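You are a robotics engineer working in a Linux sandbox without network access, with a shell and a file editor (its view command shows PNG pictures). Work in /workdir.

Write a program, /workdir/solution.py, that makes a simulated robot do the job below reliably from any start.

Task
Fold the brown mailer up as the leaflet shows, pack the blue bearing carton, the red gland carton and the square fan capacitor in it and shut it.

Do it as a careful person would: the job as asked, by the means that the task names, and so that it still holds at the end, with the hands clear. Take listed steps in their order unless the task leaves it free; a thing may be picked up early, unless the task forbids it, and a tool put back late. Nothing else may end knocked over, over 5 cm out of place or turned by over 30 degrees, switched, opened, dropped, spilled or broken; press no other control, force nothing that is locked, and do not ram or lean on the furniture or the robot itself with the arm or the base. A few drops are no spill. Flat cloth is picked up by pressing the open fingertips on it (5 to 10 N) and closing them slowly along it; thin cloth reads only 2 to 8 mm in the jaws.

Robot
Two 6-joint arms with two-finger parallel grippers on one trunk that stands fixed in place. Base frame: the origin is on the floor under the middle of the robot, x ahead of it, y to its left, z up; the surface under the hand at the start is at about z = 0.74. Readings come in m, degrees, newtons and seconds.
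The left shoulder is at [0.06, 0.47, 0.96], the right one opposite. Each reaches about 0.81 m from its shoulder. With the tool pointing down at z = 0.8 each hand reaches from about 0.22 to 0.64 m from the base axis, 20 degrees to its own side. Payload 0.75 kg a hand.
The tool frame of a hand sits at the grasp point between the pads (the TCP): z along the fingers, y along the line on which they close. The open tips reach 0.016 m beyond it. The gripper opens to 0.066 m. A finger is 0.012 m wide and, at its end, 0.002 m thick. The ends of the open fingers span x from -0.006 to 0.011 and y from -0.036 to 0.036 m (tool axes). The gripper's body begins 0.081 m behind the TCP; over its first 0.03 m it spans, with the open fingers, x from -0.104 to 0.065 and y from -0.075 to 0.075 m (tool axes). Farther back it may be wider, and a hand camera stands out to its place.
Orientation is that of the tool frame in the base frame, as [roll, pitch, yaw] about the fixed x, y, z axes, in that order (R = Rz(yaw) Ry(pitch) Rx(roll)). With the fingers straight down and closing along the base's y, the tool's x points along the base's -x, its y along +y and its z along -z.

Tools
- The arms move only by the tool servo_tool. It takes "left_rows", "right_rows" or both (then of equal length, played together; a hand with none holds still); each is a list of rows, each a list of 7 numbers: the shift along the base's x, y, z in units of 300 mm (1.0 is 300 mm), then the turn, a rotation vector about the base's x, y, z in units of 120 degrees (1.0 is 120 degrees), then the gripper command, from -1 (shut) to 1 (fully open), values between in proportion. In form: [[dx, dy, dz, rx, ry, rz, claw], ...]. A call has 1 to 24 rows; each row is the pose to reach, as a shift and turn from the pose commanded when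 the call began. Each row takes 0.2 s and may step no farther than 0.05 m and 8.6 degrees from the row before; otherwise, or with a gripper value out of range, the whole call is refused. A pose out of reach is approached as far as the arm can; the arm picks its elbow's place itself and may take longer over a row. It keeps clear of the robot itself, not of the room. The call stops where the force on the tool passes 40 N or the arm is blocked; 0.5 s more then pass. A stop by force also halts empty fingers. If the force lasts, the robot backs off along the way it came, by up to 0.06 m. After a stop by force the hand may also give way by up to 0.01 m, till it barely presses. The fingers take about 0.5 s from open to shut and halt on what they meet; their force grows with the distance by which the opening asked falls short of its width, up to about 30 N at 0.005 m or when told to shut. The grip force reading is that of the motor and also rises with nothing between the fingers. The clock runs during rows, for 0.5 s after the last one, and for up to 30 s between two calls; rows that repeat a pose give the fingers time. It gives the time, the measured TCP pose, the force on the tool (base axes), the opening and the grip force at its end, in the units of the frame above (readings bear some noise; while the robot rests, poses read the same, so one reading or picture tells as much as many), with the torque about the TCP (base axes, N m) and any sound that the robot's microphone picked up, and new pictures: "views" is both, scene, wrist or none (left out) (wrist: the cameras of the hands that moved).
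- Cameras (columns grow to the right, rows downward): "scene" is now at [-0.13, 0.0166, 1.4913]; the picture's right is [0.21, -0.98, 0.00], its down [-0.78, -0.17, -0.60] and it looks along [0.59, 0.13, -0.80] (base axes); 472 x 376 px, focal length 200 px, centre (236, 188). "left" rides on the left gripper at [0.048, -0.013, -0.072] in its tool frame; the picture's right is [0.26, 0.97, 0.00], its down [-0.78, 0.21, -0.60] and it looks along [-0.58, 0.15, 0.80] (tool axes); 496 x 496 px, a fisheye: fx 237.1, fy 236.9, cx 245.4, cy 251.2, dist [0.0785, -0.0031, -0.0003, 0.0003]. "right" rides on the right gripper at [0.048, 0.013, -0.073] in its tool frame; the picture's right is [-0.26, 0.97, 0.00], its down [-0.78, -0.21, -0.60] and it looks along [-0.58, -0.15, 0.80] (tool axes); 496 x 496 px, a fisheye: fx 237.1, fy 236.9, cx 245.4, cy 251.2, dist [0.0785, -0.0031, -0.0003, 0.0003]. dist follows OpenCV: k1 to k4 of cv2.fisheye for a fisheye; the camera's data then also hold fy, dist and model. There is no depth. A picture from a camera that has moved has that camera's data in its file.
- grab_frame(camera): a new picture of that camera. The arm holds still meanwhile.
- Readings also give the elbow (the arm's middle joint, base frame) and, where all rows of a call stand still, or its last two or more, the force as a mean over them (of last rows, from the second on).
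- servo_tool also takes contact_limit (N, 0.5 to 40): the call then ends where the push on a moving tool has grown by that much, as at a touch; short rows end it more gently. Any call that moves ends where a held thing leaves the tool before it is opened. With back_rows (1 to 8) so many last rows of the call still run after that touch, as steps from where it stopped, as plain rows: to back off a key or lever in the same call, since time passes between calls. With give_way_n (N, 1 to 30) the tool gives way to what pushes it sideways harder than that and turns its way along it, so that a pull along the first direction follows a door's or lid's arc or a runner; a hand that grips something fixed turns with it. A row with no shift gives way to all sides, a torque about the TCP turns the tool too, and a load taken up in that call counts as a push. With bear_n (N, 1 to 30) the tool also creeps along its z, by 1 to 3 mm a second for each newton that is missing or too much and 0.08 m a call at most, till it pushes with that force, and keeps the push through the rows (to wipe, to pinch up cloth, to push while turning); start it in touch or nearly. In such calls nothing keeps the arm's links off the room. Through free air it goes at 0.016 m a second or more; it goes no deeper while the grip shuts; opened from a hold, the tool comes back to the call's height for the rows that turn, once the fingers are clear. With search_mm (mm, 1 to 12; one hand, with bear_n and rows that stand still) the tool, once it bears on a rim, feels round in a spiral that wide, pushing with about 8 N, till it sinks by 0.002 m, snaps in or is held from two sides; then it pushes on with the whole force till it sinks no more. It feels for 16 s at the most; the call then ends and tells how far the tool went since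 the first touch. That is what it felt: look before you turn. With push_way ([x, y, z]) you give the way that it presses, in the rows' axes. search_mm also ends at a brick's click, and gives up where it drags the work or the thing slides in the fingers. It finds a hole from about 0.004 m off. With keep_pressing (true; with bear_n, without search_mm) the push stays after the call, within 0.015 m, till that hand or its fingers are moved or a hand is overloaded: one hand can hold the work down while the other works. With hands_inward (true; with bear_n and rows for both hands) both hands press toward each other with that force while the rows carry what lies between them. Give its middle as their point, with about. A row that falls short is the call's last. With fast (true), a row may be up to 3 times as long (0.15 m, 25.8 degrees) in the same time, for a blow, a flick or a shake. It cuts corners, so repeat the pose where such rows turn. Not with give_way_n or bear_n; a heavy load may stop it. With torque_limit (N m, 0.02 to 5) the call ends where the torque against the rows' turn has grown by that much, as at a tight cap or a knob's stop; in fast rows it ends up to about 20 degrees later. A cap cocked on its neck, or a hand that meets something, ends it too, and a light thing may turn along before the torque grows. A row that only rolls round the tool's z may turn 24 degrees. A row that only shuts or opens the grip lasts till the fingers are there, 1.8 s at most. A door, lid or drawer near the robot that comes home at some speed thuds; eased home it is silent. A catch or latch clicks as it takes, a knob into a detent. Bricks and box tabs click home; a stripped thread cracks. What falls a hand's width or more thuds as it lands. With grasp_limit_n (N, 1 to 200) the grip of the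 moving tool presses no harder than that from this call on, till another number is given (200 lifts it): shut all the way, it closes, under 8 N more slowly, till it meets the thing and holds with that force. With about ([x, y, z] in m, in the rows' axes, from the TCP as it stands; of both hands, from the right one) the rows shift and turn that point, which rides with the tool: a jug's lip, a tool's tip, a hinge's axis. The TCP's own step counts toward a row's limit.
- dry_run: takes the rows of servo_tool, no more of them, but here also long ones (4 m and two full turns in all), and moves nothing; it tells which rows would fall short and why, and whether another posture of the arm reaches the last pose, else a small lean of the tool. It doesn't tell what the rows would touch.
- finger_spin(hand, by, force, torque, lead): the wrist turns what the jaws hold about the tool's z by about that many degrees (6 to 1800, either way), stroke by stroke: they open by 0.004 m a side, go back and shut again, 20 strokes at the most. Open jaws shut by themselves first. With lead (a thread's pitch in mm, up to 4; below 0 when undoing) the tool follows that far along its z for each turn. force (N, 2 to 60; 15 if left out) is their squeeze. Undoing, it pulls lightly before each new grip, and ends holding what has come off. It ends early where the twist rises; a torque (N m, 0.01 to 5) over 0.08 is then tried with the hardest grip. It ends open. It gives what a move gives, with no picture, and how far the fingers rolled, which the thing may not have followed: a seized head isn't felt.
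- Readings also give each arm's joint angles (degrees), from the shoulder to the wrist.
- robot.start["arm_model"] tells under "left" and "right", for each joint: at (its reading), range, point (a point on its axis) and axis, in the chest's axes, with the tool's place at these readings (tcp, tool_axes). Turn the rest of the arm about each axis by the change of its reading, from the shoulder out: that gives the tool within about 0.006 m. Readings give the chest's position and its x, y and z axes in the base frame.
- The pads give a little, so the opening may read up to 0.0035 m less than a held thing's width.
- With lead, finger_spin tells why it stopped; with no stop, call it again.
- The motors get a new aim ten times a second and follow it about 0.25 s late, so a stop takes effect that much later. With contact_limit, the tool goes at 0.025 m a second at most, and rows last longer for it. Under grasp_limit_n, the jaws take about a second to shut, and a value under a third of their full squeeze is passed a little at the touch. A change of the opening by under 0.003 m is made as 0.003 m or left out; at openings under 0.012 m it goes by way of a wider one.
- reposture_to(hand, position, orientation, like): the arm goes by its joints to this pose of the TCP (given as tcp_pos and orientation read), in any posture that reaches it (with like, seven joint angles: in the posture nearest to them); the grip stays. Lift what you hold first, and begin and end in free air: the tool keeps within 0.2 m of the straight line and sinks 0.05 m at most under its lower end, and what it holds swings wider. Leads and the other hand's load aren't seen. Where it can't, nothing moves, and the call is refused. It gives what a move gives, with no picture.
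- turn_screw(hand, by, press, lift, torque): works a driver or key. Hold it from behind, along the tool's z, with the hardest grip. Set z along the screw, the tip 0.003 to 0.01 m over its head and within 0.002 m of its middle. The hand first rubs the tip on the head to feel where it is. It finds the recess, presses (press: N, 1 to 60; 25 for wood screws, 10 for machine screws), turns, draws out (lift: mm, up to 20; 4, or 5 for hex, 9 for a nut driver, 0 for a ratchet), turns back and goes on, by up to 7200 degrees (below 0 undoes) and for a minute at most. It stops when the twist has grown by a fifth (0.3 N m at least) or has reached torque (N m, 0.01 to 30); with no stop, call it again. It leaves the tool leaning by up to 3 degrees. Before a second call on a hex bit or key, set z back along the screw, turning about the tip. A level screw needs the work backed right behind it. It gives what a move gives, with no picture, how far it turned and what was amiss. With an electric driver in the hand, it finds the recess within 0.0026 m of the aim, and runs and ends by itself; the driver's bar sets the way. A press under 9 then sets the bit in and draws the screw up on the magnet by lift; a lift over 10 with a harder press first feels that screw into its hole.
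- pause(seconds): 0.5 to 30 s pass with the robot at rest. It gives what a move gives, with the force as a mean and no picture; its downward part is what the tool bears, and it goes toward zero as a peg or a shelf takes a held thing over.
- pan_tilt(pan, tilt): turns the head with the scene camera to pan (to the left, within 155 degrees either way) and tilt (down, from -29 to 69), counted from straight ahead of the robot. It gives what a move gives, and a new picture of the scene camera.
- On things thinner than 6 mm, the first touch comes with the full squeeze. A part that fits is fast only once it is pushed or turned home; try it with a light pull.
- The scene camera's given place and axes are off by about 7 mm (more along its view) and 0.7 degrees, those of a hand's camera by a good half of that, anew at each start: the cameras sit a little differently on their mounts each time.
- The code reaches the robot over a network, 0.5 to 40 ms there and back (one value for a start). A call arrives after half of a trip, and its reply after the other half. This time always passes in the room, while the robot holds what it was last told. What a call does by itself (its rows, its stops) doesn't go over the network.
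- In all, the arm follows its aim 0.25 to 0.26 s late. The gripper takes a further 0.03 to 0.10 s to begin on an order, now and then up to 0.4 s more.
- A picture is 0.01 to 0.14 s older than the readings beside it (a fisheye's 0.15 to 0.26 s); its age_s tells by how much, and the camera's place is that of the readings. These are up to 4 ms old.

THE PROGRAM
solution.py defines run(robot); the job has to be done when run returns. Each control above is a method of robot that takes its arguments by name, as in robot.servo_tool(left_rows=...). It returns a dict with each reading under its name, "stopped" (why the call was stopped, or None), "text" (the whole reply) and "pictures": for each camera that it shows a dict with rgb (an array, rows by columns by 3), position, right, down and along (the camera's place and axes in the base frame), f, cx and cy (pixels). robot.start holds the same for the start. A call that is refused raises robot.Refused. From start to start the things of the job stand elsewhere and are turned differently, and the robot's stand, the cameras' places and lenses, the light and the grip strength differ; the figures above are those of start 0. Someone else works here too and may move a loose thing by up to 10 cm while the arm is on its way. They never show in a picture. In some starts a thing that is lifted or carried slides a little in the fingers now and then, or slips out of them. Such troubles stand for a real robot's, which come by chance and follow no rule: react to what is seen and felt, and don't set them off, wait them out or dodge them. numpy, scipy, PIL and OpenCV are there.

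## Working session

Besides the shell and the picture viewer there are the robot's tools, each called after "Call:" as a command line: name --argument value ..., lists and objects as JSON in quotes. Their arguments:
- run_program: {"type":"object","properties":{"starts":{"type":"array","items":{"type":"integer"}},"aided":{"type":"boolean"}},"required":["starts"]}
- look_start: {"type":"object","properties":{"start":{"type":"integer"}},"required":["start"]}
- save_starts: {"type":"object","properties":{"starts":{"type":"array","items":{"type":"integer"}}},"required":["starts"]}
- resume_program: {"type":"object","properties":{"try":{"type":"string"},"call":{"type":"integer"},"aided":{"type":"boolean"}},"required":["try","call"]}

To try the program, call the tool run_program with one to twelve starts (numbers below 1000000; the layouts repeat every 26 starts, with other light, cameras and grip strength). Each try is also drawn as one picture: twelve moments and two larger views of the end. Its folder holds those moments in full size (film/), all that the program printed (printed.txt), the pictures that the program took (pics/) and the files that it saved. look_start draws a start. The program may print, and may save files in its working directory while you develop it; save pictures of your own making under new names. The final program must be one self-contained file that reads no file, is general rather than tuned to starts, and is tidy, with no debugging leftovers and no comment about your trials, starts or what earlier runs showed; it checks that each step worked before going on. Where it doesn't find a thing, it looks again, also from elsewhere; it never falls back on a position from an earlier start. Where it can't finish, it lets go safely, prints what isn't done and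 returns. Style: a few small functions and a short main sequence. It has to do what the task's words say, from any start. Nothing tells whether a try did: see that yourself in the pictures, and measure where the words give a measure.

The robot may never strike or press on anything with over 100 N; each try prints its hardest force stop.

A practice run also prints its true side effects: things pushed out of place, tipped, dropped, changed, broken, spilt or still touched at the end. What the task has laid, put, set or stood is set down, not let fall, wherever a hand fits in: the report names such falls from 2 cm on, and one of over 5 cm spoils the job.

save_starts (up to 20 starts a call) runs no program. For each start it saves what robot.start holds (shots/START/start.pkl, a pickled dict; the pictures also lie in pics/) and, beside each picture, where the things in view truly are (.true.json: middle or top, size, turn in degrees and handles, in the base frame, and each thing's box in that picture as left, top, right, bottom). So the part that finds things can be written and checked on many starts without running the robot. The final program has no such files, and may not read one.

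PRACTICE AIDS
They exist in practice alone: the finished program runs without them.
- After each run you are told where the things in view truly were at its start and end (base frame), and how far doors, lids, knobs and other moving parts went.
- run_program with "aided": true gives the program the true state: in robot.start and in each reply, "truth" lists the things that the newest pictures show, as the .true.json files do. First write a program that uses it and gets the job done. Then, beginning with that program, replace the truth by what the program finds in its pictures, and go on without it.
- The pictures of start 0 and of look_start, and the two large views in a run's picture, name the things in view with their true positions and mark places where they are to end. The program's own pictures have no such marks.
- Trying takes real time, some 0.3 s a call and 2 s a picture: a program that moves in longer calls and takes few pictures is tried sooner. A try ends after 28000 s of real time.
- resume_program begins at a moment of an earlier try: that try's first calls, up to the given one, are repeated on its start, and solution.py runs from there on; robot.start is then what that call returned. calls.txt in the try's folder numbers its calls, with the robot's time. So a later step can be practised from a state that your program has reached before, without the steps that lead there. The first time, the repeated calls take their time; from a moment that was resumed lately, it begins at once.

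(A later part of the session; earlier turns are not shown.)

```bash
cd /workdir && cat lib.py
```

```text
import re

import cv2
import numpy as np
from scipy.optimize import least_squares
from scipy.spatial.transform import Rotation

def say(*a): print(*[round(float(x),1) if isinstance(x,(float,np.floating)) else x for x in a])
inv = np.linalg.inv
norm = np.linalg.norm
HANDS = ('left', 'right')
SIDE = {'left': 1, 'right': -1}
TABLE = 740.0
CARD = 3.0
CARD_COLOUR = (210, 178, 138)
TABLE_COLOUR = (97, 119, 105)

# ---------------------------------------------------------------- rigid motions (mm, degrees)

def turn(vector):
    return cv2.Rodrigues(np.radians(np.asarray(vector, float)))[0]

def turn_of(R):
    return Rotation.from_matrix(R[:3, :3]).as_rotvec(degrees=True)

def pose(R=np.eye(3), p=(0, 0, 0)):
    T = np.eye(4)
    T[:3, :3], T[:3, 3] = R, p
    return T

def nudge(x):
    return pose(turn(x[:3]), x[3:])

def about(point, vector):
    R = turn(vector)
    return pose(R, point - R @ point)

def apply(T, points):
    return np.asarray(points, float) @ T[:3, :3].T + T[:3, 3]

def unit(v):
    v = np.asarray(v, float)
    return v / (norm(v, axis=-1, keepdims=True) + 1e-12)

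def planar(x, y, yaw):
    return pose(turn([0, 0, yaw]), [x, y, TABLE])

def yaw_of(T):
    return np.degrees(np.arctan2(T[1, 0], T[0, 0]))

def apart(A, B):
    return norm((A - B)[:3, 3]) + norm(turn_of(A @ inv(B))) * 1.5

def blend(A, B, s, point=np.zeros(3)):
    R = turn(turn_of(B[:3, :3] @ A[:3, :3].T) * s) @ A[:3, :3]
    return pose(R, (1 - s) * apply(A, point) + s * apply(B, point) - R @ point)

# ---------------------------------------------------------------- cameras

def project(pic, P):
    if 'dist' not in pic:
        return P[..., :2] / np.maximum(P[..., 2:], 1) * pic['f'] + [pic['cx'], pic['cy']]
    r = np.hypot(P[..., 0], P[..., 1]) + 1e-9
    t = np.arctan2(r, P[..., 2])
    bent = t * np.polyval([*pic['dist'][::-1], 1], t * t)
    return P[..., :2] * (bent / r)[..., None] * [pic['f'], pic['fy']] + [pic['cx'], pic['cy']]

def stated_camera(pic):
    R = Rotation.from_matrix(np.array([pic['right'], pic['down'], pic['along']]).T).as_matrix()
    return pose(R, np.array(pic['position']) * 1000)

def sample(image, px):
    px = px.astype(np.float32)
    return cv2.remap(image, px[..., 0], px[..., 1], cv2.INTER_LINEAR)

def edge_normals(pic, T, P, tangent, outward):
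    at = project(pic, apply(T, P))
    n = unit(project(pic, apply(T, P + tangent)) - at)[:, ::-1] * [1, -1]
    return at, n * np.sign(((project(pic, apply(T, P + outward)) - at) * n).sum(1))[:, None]

def find_steps(image, at, n, reach, gate=None):
    """Where the image falls most steeply along each normal: the places and the heights of the steps."""
    o = np.arange(-reach - 1.5, reach + 1.51, .25)
    line = at[:, None] + o[:, None] * n[:, None]
    s = sample(image, line)
    fall = s[:, :-8] - s[:, 8:]
    if gate is not None:
        fall = fall * gate(line[:, :-8], line[:, 8:])
    i, k = fall[:, 2:-2].argmax(1) + 2, np.arange(len(at))
    a, b, c = fall[k, i - 2], fall[k, i], fall[k, i + 2]
    off = o[i + 4] + np.clip(.25 * (a - c) / (a - 2 * b + c - 1e-6), -.5, .5)
    return at + off[:, None] * n, np.where(abs(off) < reach - .1, b, 0)

# ---------------------------------------------------------------- the mailer

def both_v(half):
    return half + [(u, -v) for u, v in half[::-1]]

def both_u(half):
    return half + [(-u, v) for u, v in half[::-1]]

def blank():
    """Each panel: parent, a point of its crease, the crease's axis, outline (u to the lid, v to the left)."""
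    ear = [(59.5, 95), (59.5, 143), (64, 147.3), (101.5, 147.3), (115.5, 123), (118, 95)]
    wing = [(122.5, 87), (123.5, 97), (128, 107), (139.5, 120), (153, 131), (169, 141), (204, 141), (223, 87)]
    panels = {
        'base': (None, None, None, both_v([(56.5, 98.2), (-56.5, 98.2)])),
        'back': ('base', (56.5, 0), (0, -1), both_v([(56.5, 95), (119.5, 95)])),
        'front': ('base', (-56.5, 0), (0, 1), both_v([(-56.5, 95), (-119.5, 95), (-119.5, 10), (-112.5, 7)])),
        'lid': ('back', (119.5, 0), (0, -1), both_v([(119.5, 87.3), (229.5, 87.3)])),
        'tuck': ('lid', (229.5, 0), (0, -1), both_v([(229.5, 82.7), (268, 82.8), (277, 79.8), (283.3, 73), (286.3, 62)]))}
    for hand, s in SIDE.items():
        for name, parent, v, outline in (
                ('back ear', 'back', 95, ear), ('front ear', 'front', 95, [(-u, v) for u, v in ear]),
                ('wing', 'lid', 87, wing), ('outer', 'base', 98.2, both_u([(58, 98.2), (58, 161.3)])),
                ('top', hand + ' outer', 161.3, both_u([(54.2, 161.3), (54, 168.2)])),
                ('inner', hand + ' top', 168.2, both_u([(54, 168.2), (50.7, 229.7)]))):
            panels[hand + ' ' + name] = (parent, (0, s * v), (s, 0), [(u, s * v) for u, v in outline])
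    return panels

PANELS = blank()
OUTLINES = {name: np.array(p[3], np.float32) for name, p in PANELS.items()}

def panel_frames(angles):
    frames = {'base': np.eye(4)}
    for name, (parent, point, axis, _) in list(PANELS.items())[1:]:
        frames[name] = frames[parent] @ about(np.r_[point, CARD / 2], np.r_[axis, 0] * angles.get(name, 0))
    return frames

def within(outline, p):
    return cv2.pointPolygonTest(outline, (float(p[0]), float(p[1])), False) >= 0

def rim(name, step=4):
    """Points along a panel's outline with their outward normals."""
    q, out = OUTLINES[name], []
    for a, b in zip(q, np.roll(q, -1, 0)):
        n, count = unit([b[1] - a[1], a[0] - b[0]]), int(norm(b - a) / step)
        n *= -1 if within(q, (a + b) / 2 + n * .3) else 1
        out += [[*(a + (b - a) * (k + .5) / count), CARD, *n, 0] for k in range(count)]
    return np.array(out)

FLAT_RIM = np.array([r for name in PANELS for r in rim(name)
                     if not any(within(q, r[:2] + r[3:5] * d) for q in OUTLINES.values() for d in (1, 3, 6))])

def colours(rgb):
    """How much each pixel looks like the green top, like card, white, blue, red or black: each from 0 to 1."""
    r, g, b = np.log(cv2.GaussianBlur(rgb, (0, 0), .8) + 4).transpose(2, 0, 1)
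    over = lambda value, least, span=.08: np.clip((value - least) / span, 0, 1)
    out = {'blue': over(b - np.maximum(g, r), .12), 'red': over(r - g, .3) * over(b - g, -.22), 'white': over(np.minimum(r, b), 4.9, .2)}
    out['card'] = over(r - b, .2) * (1 - out['red']) * (r > g)
    out['green'] = over(g - r, .04) * (1 - out['blue'])
    out['white'] *= (1 - out['card']) * (1 - out['green'])
    out['dull'] = np.clip(1 - sum(out.values()), 0, 1)
    out['black'] = out['dull'] * over(np.median(np.r_[g[out['green'] > .5], 4.7]) - g, .15, .15)
    return out

def card_shade(rgb):
    """+1 where a picture shows card, -1 where it shows the green top or anything pale, 0 where it can't tell."""
    seen = colours(rgb)
    return seen['card'] - seen['green'] - seen['white']

def top_view(pic, camera, centre, size, step, z=TABLE + CARD):
    X, Y = np.meshgrid(*(middle + np.arange(-half, half + step / 2, step) for middle, half in zip(centre, np.broadcast_to(size, 2))), indexing='ij')
    P = np.stack([X, Y, np.full_like(X, z)], -1)
    return sample(pic['rgb'].astype(np.float32), project(pic, apply(inv(camera), P))), P

def search(view, faces, shade, centre, size, yaws, step, rim=20):
    """Where on the table a body's shadow, cast from the camera, best covers the pixels that `shade` rates high; and how well."""
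    eye = view[1][:3, 3]
    cast = lambda P: (eye + (P - eye) * (eye[2] - TABLE) / (eye[2] - P[:, 2:]))[:, :2] - centre
    shadows = {yaw: [cast(apply(planar(*centre, yaw), face)) / step for face in faces] for yaw in yaws}
    half = int(max(abs(q).max() for shadow in shadows.values() for q in shadow) + 2 * rim / step)
    rgb, P = top_view(*view, centre, (half + np.floor_divide(size, step)) * step, step, TABLE)
    rating, best = shade(rgb).astype(np.float32), (None, -np.inf)
    for yaw, shadow in shadows.items():
        shape = np.zeros((2 * half + 1,) * 2, np.float32)
        for q in shadow:
            cv2.fillPoly(shape, [np.round((q[:, ::-1] + half) * 16).astype(np.int32)], 1, shift=4)
        shape -= cv2.GaussianBlur(shape, (0, 0), rim / step)
        score = cv2.matchTemplate(rating, shape, cv2.TM_CCORR) / abs(shape).sum()
        i, j = np.unravel_index(score.argmax(), score.shape)
        if score[i, j] > best[1]:
            best = planar(*P[i + half, j + half, :2], yaw), float(score[i, j])
    return best

def search_mailer(view, angles, centre, size, yaws):
    frames = panel_frames(angles)
    return search(view, [apply(frames[name], np.c_[q, np.full(len(q), CARD)]) for name, q in OUTLINES.items()], card_shade, centre, size, yaws, 4)

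ITEMS = {'square fan capacitor': ('black', 47, 30, 17), 'blue bearing carton': ('blue', 46, 46, 16), 'red gland carton': ('red', 42, 42, 18)}

def search_item(view, name, centre, size, step):
    colour, length, width, height = ITEMS[name]
    def shade(rgb):
        seen = colours(rgb)
        near = lambda mask: cv2.dilate(cv2.blur(mask, (int(4 / step),) * 2), np.ones((int(40 / step) | 1,) * 2))
        own = (1 - seen['green'] - seen['card']) * near(seen[colour])
        if colour == 'black':
            own *= 1 - near(seen['red'] + seen['blue'])
        return own - (1 - own) * (1 - .7 * seen['white'])
    foot = np.array([[1, 1, 0], [-1, 1, 0], [-1, -1, 0], [1, -1, 0]]) * [length / 2, width / 2, 0]
    top = foot + [0, 0, height]
    faces = [top] + [np.array([foot[k - 1], foot[k], top[k], top[k - 1]]) for k in range(4)]
    return search(view, faces, shade, centre, size, np.arange(0, 90 if length == width else 180, 2.5 * step), step, 8)

def free_depth(view):
    """How far back the table is free in the middle, up to the leaflet's foot."""
    rgb, P = top_view(*view, (700, 0), (160, 240), 4, TABLE)
    white = cv2.morphologyEx((colours(rgb)['white'] > .5).astype(np.uint8), cv2.MORPH_OPEN, np.ones((2, 15)))
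    return P[(white > 0) & (abs(P[..., 1]) < 150), 0].min(initial=850)

def fit_flat(pic, T, reaches=(12, 6, 3, 2), spread=(4, 20)):
    """The flat blank in the camera's frame, from a guess T; with the fit's information matrix and its points."""
    rgb, guess = pic['rgb'].astype(np.float32), T
    red = cv2.GaussianBlur(rgb[..., 0] - .5 * rgb[..., 1], (0, 0), .6)
    lit = cv2.erode((cv2.GaussianBlur(rgb.max(2), (0, 0), 1) > 66).astype(np.float32), np.ones((3, 3)))
    N = FLAT_RIM[:, 3:]
    for reach in reaches:
        P = FLAT_RIM[:, :3].copy()
        P[((inv(T)[:3, 3] - P) * N).sum(1) > 0, 2] = 0
        at, n = edge_normals(pic, T, P, np.cross(N, [0, 0, 1]), N)
        seen, height = find_steps(red, at, n, reach)
        ok = (height > 12) & (sample(lit, (seen + n * 3)[None])[0] > .9)
        def misfit(x):
            U = nudge(x) @ T
            off = U @ inv(guess)
            return np.r_[((project(pic, apply(U, P[ok])) - seen[ok]) * n[ok]).sum(1),
                         turn_of(off) / spread[0] * .3, off[:3, 3] / spread[1] * .3]
        fit = least_squares(misfit, np.zeros(6), loss='cauchy', f_scale=max(.4, reach / 5), diff_step=None)
        T = nudge(fit.x) @ T
    return T, fit.jac.T @ fit.jac, int((abs(fit.fun[:-6]) < .6).sum())

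RIMS = {name: rim(name, 3) for name in PANELS}

def cover(pic, T, frames):
    """The pixels that the mailer covers, with its base at T in the camera's frame."""
    mask = np.zeros(pic['rgb'].shape[:2], np.float32)
    for name, points in RIMS.items():
        for z in (0, CARD):
            P = apply(T @ frames[name], points[:, :3] * [1, 1, z / CARD])
            P = P[P[:, 2] > .2 * norm(P, axis=1)]
            if len(P) > 2:
                cv2.fillPoly(mask, [np.round(project(pic, P) * 16).astype(np.int32)], 1, shift=4)
    return mask

def outline_matches(pic, T, frames, reach):
    """Points of each panel on the mailer's outline, and where the picture shows that outline."""
    rgb, mask, out = pic['rgb'].astype(np.float32), cover(pic, T, frames), {}
    red = cv2.GaussianBlur(rgb[..., 0] - .5 * rgb[..., 1], (0, 0), .6)
    lit = cv2.erode((cv2.GaussianBlur(rgb.max(2), (0, 0), 1) > 60).astype(np.float32), np.ones((3, 3)))
    for name, points in RIMS.items():
        U, P, N = T @ frames[name], points[:, :3].copy(), points[:, 3:]
        eye = inv(U)[:3, 3]
        P[(((eye - P) * N).sum(1) > 0) == (eye[2] > 0), 2] = 0
        at, n = edge_normals(pic, U, P, np.cross(N, [0, 0, 1]), N)
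        seen, height = find_steps(red, at, n, reach)
        free = sample(mask, at[:, None] + n[:, None] * np.array([2, 3.5, 5])[:, None]).max(1) == 0
        ok = free & (height > 12) & (sample(lit, (seen + n * 3)[None])[0] > .9) & (apply(U, P)[:, 2] > 10)
        out[name] = P[ok], seen[ok], n[ok]
    return out

def fit_mailer(views, box, angles, free, reaches=(12, 6, 3, 2), doubt=10):
    """The mailer's place on the table and the angles of the creases named in `free`, from its outline in the views."""
    def state(x):
        return box @ nudge([0, 0, x[2], x[0], x[1], 0]), {**angles, **{name: angles.get(name, 0) + a for name, a in zip(free, x[3:])}}
    def bases(x):
        return [nudge(np.r_[slip, 0, 0, 0]) @ inv(camera) @ state(x)[0] for (_, camera), slip in zip(views, x[3 + len(free):].reshape(-1, 3))]
    def misfit(x):
        frames = panel_frames(state(x)[1])
        return np.concatenate([((project(pic, apply(T @ frames[name], P)) - seen) * n).sum(1) for (pic, _), T, found in zip(views, bases(x), matches)
                               for name, (P, seen, n) in found.items() if len(P)] + [np.zeros(0)])
    spread = np.r_[doubt, doubt, doubt / 2, np.full(len(free), 15), np.full(3 * len(views), .04)]
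    x = np.zeros(len(spread))
    for reach in reaches:
        matches = [outline_matches(pic, T, panel_frames(state(x)[1]), reach) for (pic, _), T in zip(views, bases(x))]
        scale = max(.5, reach / 4)
        x = least_squares(lambda x: np.r_[np.arctan(misfit(x) / scale) * scale, x / spread * .5], x, x_scale=spread, max_nfev=8).x
    return *state(x), int((abs(misfit(x)) < 1).sum())

def search_angle(views, box, angles, name, choices):
    """The angle of one crease at which the mailer best covers the card that the views show."""
    shades = [card_shade(pic['rgb'].astype(np.float32)) for pic, _ in views]
    scores = [sum((cover(pic, inv(camera) @ box, panel_frames({**angles, name: a})) * shade).sum() for (pic, camera), shade in zip(views, shades)) for a in choices]
    return choices[int(np.argmax(scores))]

# ---------------------------------------------------------------- the arms

TIP = np.array([3., 0, 16])
OPEN = 66.
DEAD_BAND = np.array([.2, 1.1, .45, .25, .25, .25])
STIFFNESS = np.array([1.5, 4.6, 6, .3, 1.2, .3])
JOINTS = [0, 1, 3, 4, 5, 6]
STATIONS = [([50, 150, 160], -30, -15, 0), ([-10, 150, 105], -60, 0, 0), ([100, 170, 100], -100, 0, 0),
            ([10, 140, 80], -100, 45, 0), ([70, 150, 80], -10, -15, 0), ([40, 130, 80], -80, 10, -60)]

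BODY = np.array([[30, 76, -72], [30, -76, -72], [-38, 76, -72], [-38, -76, -72], [66, 0, -70], [-113, 22, -94], [-113, -22, -94]])
FINGER = np.array([[[-2, 0, 16], [8, 0, 16], [8, 2, 16], [-2, 2, 16]], [[-27, 6, -50], [26, 6, -50], [26, 30, -50], [-27, 30, -50]]])
< truncated lines 298-346 >
...:5] = np.clip(q[:5], *self.limits[:5].T)
        return np.r_[q[:5], np.clip(q[5], *self.limits[5] + [spare, -spare])]

    def solve(self, X):
        """Joint angles for a pose with the wrist as it is now and its roll within range, and whether they reach the pose with ease."""
        q = self.q + self.offsets
        for s in (.5, 1):
            q = self.inverse(blend(self.pose, X, s), q, -720)
        q[5] = (q[5] + 180) % 360 - 180
        spare = np.minimum(q - self.limits[:, 0], self.limits[:, 1] - q)
        return q, norm((self.forward(q) - X)[:3, 3]) < .5 and (spare > [5, 5, 20, 5, 5, 15]).all() and abs(q[4]) > 12

    def read(self, reply):
        R = Rotation.from_euler('xyz', reply[self.name + '_orientation'], degrees=True).as_matrix()
        self.reading = pose(R, np.array(reply[self.name + '_tcp_pos']) * 1000)
        self.q = self.inverse(self.reading, np.array(reply[self.name + '_joint angles'])[JOINTS])
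        self.width = reply[self.name + '_width'] * 1000

    @property
    def pose(self):
        return self.forward(self.q + self.offsets)

    @property
    def target(self):
        return self.forward(self.aim + self.offsets)

    def fit_mount(self, shots):
        """Find how the camera sits on the hand from the fingers' outline in its pictures."""
        x = np.zeros(6)
        for reach in (16, 8, 4, 2):
            found = []
            for pic, width in shots:
                green = cv2.GaussianBlur(pic['rgb'][..., 1].astype(np.float32), (0, 0), .6)
                P, tangent, outward = finger_edges(width)
                at, n = edge_normals(pic, inv(self.mount @ nudge(x)), P, tangent, outward)
                seen, height = find_steps(-green, at, n, reach, lambda a, b: sample(green, a) < 85)
                found.append((pic, P[height > 15], seen[height > 15], n[height > 15]))
            def misfit(x):
                T = inv(self.mount @ nudge(x))
                return np.concatenate([((project(pic, apply(T, P)) - seen) * n).sum(1) for pic, P, seen, n in found] + [x / [1, 1, 1, 6, 6, 12]])
            x = least_squares(misfit, x, loss='cauchy', f_scale=max(.4, reach / 5)).x
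        self.mount = self.mount @ nudge(x)
        return x

def tool(at, along, across, point=TIP):
    """The hand's pose with its `point` at `at`, the fingers pointing `along` and closing `across`."""
    z = unit(along)
    y = unit(across - z * (z @ across))
    R = np.array([np.cross(y, z), y, z]).T
    return pose(R, at - R @ point)

def hand_at(at, yaw, lean=0, roll=0, point=TIP):
    """Fingers down, leaning by `lean` toward the heading `yaw`, and rolled about themselves."""
    R = turn([0, 0, yaw]) @ turn([0, -lean, 0]) @ np.diag([-1., 1, -1]) @ turn([0, 0, roll])
    return pose(R, at - R @ point)

class Cell:
    squeeze, carrying = 200, False

    def __init__(self, robot):
        self.robot, self.reply = robot, robot.start
        self.arms = {name: Arm(name, robot.start) for name in HANDS}
        self.box, self.scene_fix, self.angles, self.items = None, np.eye(4), {}, {}
        self.balance = {name: np.ones(3) for name in ('scene', *HANDS)}

    def take(self, reply):
        self.reply = reply
        for arm in self.arms.values():
            arm.read(reply)

    def jump(self, name, X, flip=False):
        """Go to a pose by the joints, if asked with the wrist turned over."""
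        arm = self.arms[name]
        q = arm.inverse(X, arm.q + arm.offsets)
        if flip:
            q = np.r_[q[:3], q[3] % 360 - 180, -q[4], q[5] % 360 - 180]
        arm.aim = arm.inverse(X, q) - arm.offsets
        arm.command = arm.forward(arm.aim + arm.bias)
        self.take(self.robot.reposture_to(hand=name, position=list(arm.command[:3, 3] / 1000),
                  orientation=list(Rotation.from_matrix(arm.command[:3, :3]).as_euler('xyz', degrees=True)), like=list(np.insert(arm.aim, 2, 0))))

    def move(self, speed=150, hold=2, **paths):
        """Lead the fingertips through poses; a pose may come paired with the opening to reach there."""
        paths = {name: [p if isinstance(p, tuple) else (p, None) for p in (path if isinstance(path, list) else [path])] for name, path in paths.items()}
        last = {name: (self.arms[name].target, self.arms[name].grip) for name in paths}
        steps = {name: [] for name in paths}
        for k in range(max(map(len, paths.values()))):
            legs = {}
            for name, path in paths.items():
                X, grip = path[min(k, len(path) - 1)]
                legs[name] = last[name], (last[name][0] if X is None else X, last[name][1] if grip is None else grip)
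                last[name] = legs[name][1]
            count = int(max(max(norm(apply(A, TIP) - apply(B, TIP)) / speed / .2, norm(turn_of(B @ inv(A))) / 5.5, abs(g - h) / 25) for (A, g), (B, h) in legs.values()) + .999) or 1
            for name, ((A, g), (B, h)) in legs.items():
                steps[name] += [(blend(A, B, s, TIP), g + s * (h - g)) for s in np.arange(1, count + 1) / count]
        return self.play({name: self.commands(self.arms[name], s, hold) for name, s in steps.items()})

    def commands(self, arm, steps, hold):
        """Poses to command so that the joints, which trail by their friction, pass through the steps."""
        out = []
        for X, grip in steps + steps[-1:] * hold:
            q = arm.inverse(X, arm.aim + arm.offsets, 8) - arm.offsets
            arm.trail = np.clip(arm.trail + (q - arm.aim) * 10, -1, 1)
            arm.aim, arm.grip = q, grip
            arm.borne = arm.borne + np.clip(arm.load - arm.borne, -3, 3)
            T, J = arm.forward(q, True)
            strain = (J[:3].T @ np.cross(T[:3, :3] @ arm.contact, arm.borne) + np.degrees(J[3:]).T @ arm.borne) / 1000 / STIFFNESS
            out.append((arm.forward(q + arm.trail * DEAD_BAND + arm.bias + strain), grip))
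        return out

    def subdivide(self, commands):
        out = {name: [(self.arms[name].command, None)] for name in commands}
        for row in zip(*commands.values()):
            legs = [(poses, poses[-1][0], X, grip) for poses, (X, grip) in zip(out.values(), row)]
            count = int(max(max(norm((B - A)[:3, 3]) / 48, norm(turn_of(B @ inv(A))) / 8.3) for _, A, B, _ in legs)) + 1
            for poses, A, B, grip in legs:
                poses += [(blend(A, B, (k + 1) / count), grip) for k in range(count)]
        return {name: poses[1:] for name, poses in out.items()}

    def play(self, commands):
        """Send the commands as rows; False if they were cut short."""
        for _ in range(40):
            commands, rows = self.subdivide(commands), {}
            for name, todo in commands.items():
                last = self.arms[name].command
                rows[name + '_rows'] = [[*(X[:3, 3] - last[:3, 3]) / 300, *turn_of(X @ inv(last)) / 120, float(np.clip(grip / OPEN * 2 - 1, -1, 1))] for X, grip in todo[:24]]
            self.take(self.robot.servo_tool(**rows, grasp_limit_n=self.squeeze))
            stopped, short = self.reply['stopped'], 'out of reach' in self.reply['text']
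            let_go = re.search(r'row (\d+).*held thing left', self.reply['text'])
            for name, todo in commands.items():
                arm = self.arms[name]
                arm.command = arm.reading if stopped else arm.forward(arm.q + arm.bias + arm.trail * DEAD_BAND) if short else todo[:24][-1][0]
            if (stopped or short) and (self.carrying or not let_go):
                for name in commands:
                    self.arms[name].aim = self.arms[name].q
                return False
            commands = {name: todo[int(let_go[1]) - 1 if let_go else 24:] for name, todo in commands.items()}
            if not any(commands.values()):
                return True
        return False

    def swing(self, name, X, grip=None):
        """Go straight to a pose, turning the hand the way round that the wrist allows."""
        arm = self.arms[name]
        start, q = arm.target, arm.solve(X)[0]
        path = [(arm.forward(q * s + (1 - s) * (arm.aim + arm.offsets))[:3, :3], apply(blend(start, X, s, TIP), TIP)) for s in (.25, .5, .75)]
        return self.go(**{name: [(pose(R, p - R @ TIP), grip) for R, p in path] + [X]})

    def go(self, speed=150, within=1.5, **paths):
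        """Move through free air, and make up for what the soft joints fall short."""
        done = self.move(speed, **paths)
        goals = {name: self.arms[name].target for name in paths}
        for _ in range(3):
            for name in goals if done else ():
                arm = self.arms[name]
                arm.bias = np.clip(arm.bias + np.clip(arm.aim - arm.q, -1, 1) * .8 * (abs(arm.trail) > .9), -3, 3)
            goals = {name: X for name, X in goals.items() if norm(apply(X, TIP) - apply(self.arms[name].pose, TIP)) > within}
            if not done or not goals:
                break
            for name in goals:
                self.arms[name].aim = self.arms[name].q
            done = self.move(**goals)
        return done

    def push(self, speed=40, most=10, within=1, **goals):
        """Move against a spring, aiming beyond the goals by what the hands fall short."""
        extra = {name: np.zeros(3) for name in goals}
        for _ in range(4):
            self.move(speed, **{name: pose(p=extra[name]) @ X for name, X in goals.items()})
            short = {name: apply(X, TIP) - apply(self.arms[name].pose, TIP) for name, X in goals.items()}
            if max(map(norm, short.values())) < within:
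                break
            extra = {name: np.clip(extra[name] + short[name] * .8, -most, most) for name in goals}
        return short

    def view(self, name):
        """A new picture, with its camera's pose."""
        pic = self.robot.grab_frame(camera=name)['pictures'][name]
        camera = stated_camera(pic) @ self.scene_fix if name == 'scene' else self.arms[name].pose @ self.arms[name].mount
        return {**pic, 'rgb': (pic['rgb'] * self.balance[name]).astype(np.float32)}, camera

    def bare_view(self, name):
        """A new view with the hands painted over in the table's colour."""
        pic, camera = self.view(name)
        for arm in self.arms.values():
            fingers = [(np.linspace(*FINGER, 9).reshape(-1, 3) + [0, arm.width / 2, 0]) * [1, s, 1] for s in (1, -1)]
            for part in fingers + [np.vstack([BODY, BODY - [0, 0, 60]])] * (arm.name != name):
                P = apply(inv(camera) @ arm.pose, part)
                if (P[:, 2] > .2 * norm(P, axis=1)).all():
                    hull = cv2.convexHull(project(pic, P).astype(np.int32))
                    cv2.polylines(cv2.fillConvexPoly(pic['rgb'], hull, TABLE_COLOUR), [hull], True, TABLE_COLOUR, 10)
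        return pic, camera

    def rebalance(self, name, pic, T):
        """Take the colour cast out of a camera's later pictures, by the colour that the flat blank has in this one."""
        card = (cv2.erode(cover(pic, T, panel_frames({})), np.ones((5, 5))) > 0) & (card_shade(pic['rgb']) > .5)
        self.balance[name] = self.balance[name] * CARD_COLOUR / np.median(pic['rgb'][card], 0)

    def look(self, hands=(), free=(), search={}):
        """Bring the mailer's place, and the creases named, up to date; tells how far the mailer was from where it was thought to be."""
        before, scene, views = self.box, self.view('scene'), [self.view(name) for name in hands]
        (_, here), (there, elsewhere) = (search_mailer(scene, self.angles, self.box[:2, 3], size, yaw_of(self.box) + yaws)
                                         for size, yaws in ((12, np.arange(-3, 4, 3)), (140, np.arange(-32, 33, 4))))
        box = fit_mailer([scene], there if elsewhere > here + .04 else self.box, self.angles, free, (4, 3, 2))[0]
        if not hands or apart(box, self.box) > 4:
            self.box = box
        for name, choices in search.items():
            self.angles[name] = search_angle(views + [scene], self.box, self.angles, name, choices)
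        if hands:
            self.box, self.angles, self.count = fit_mailer(views, self.box, self.angles, [*free, *search])
        return apart(before, self.box)

    def survey(self):
        """Look at the flat blank from several stations and fit the joints' zero errors to what is seen."""
        middle, sightings = np.array([np.clip(self.box[0, 3], 320, 360), self.box[1, 3] / 3, TABLE]), []
        for k, (at, yaw, lean, roll) in enumerate(STATIONS):
            self.go(within=30, **{name: (hand_at(middle + np.multiply(at, [1, s, 1]), s * yaw, lean, s * roll), OPEN) for name, s in SIDE.items()})
            for name, arm in self.arms.items():
                pic, camera = self.view(name)
                if k == 0:
                    arm.fit_mount([(pic, arm.width)])
                    camera = arm.pose @ arm.mount
                guess, _ = search_mailer((pic, camera), {}, self.box[:2, 3], 60, yaw_of(self.box) + np.arange(-10, 11, 2))
                T, information, count = fit_flat(pic, inv(camera) @ guess)
                if count > 60:
                    if not any(other[0] == name for other in sightings):
                        self.rebalance(name, pic, T)
                    sightings.append((name, arm.q, T, information))
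        return self.adjust(sightings)

    def align_scene(self):
        """Fit the scene camera's mounting to the flat blank, whose place the hands have measured."""
        pic, camera = self.view('scene')
        T = fit_flat(pic, inv(camera) @ self.box, (9, 5, 3, 2), (1.5, 4))[0]
        self.scene_fix = self.scene_fix @ inv(camera) @ self.box @ inv(T)

    def adjust(self, sightings):
        """Fit the joints' zero errors and the blank's place to the sightings, leaving out those that don't agree."""
        x = np.r_[self.arms['left'].offsets, self.arms['right'].offsets, self.box[:2, 3], yaw_of(self.box)]
        slack = np.diag(np.square([.12, .12, .12, .6, .6, .6]))
        def misfit(x):
            out = [x[:12] / np.tile([1, 1, 1, 2, 2, 4], 2)]
            for name, q, T, information in sightings:
                arm = self.arms[name]
                off = inv(arm.forward(q + (x[:6] if name == 'left' else x[6:12])) @ arm.mount) @ planar(*x[12:]) @ inv(T)
                out.append(np.linalg.cholesky(inv(inv(information) * .3 + slack)).T @ np.r_[turn_of(off), off[:3, 3]])
            return np.concatenate(out)
        while all(sum(sighting[0] == name for sighting in sightings) >= 4 for name in HANDS):
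            fit = least_squares(misfit, x, loss='soft_l1', f_scale=2)
            x, errors = fit.x, norm(fit.fun[12:].reshape(-1, 6), axis=1)
            say('adjust', x, errors)
            if errors.max() < 5:
                self.arms['left'].offsets, self.arms['right'].offsets, self.box = x[:6], x[6:12], planar(*x[12:])
                return True
            del sightings[errors.argmax()]
        return False
```

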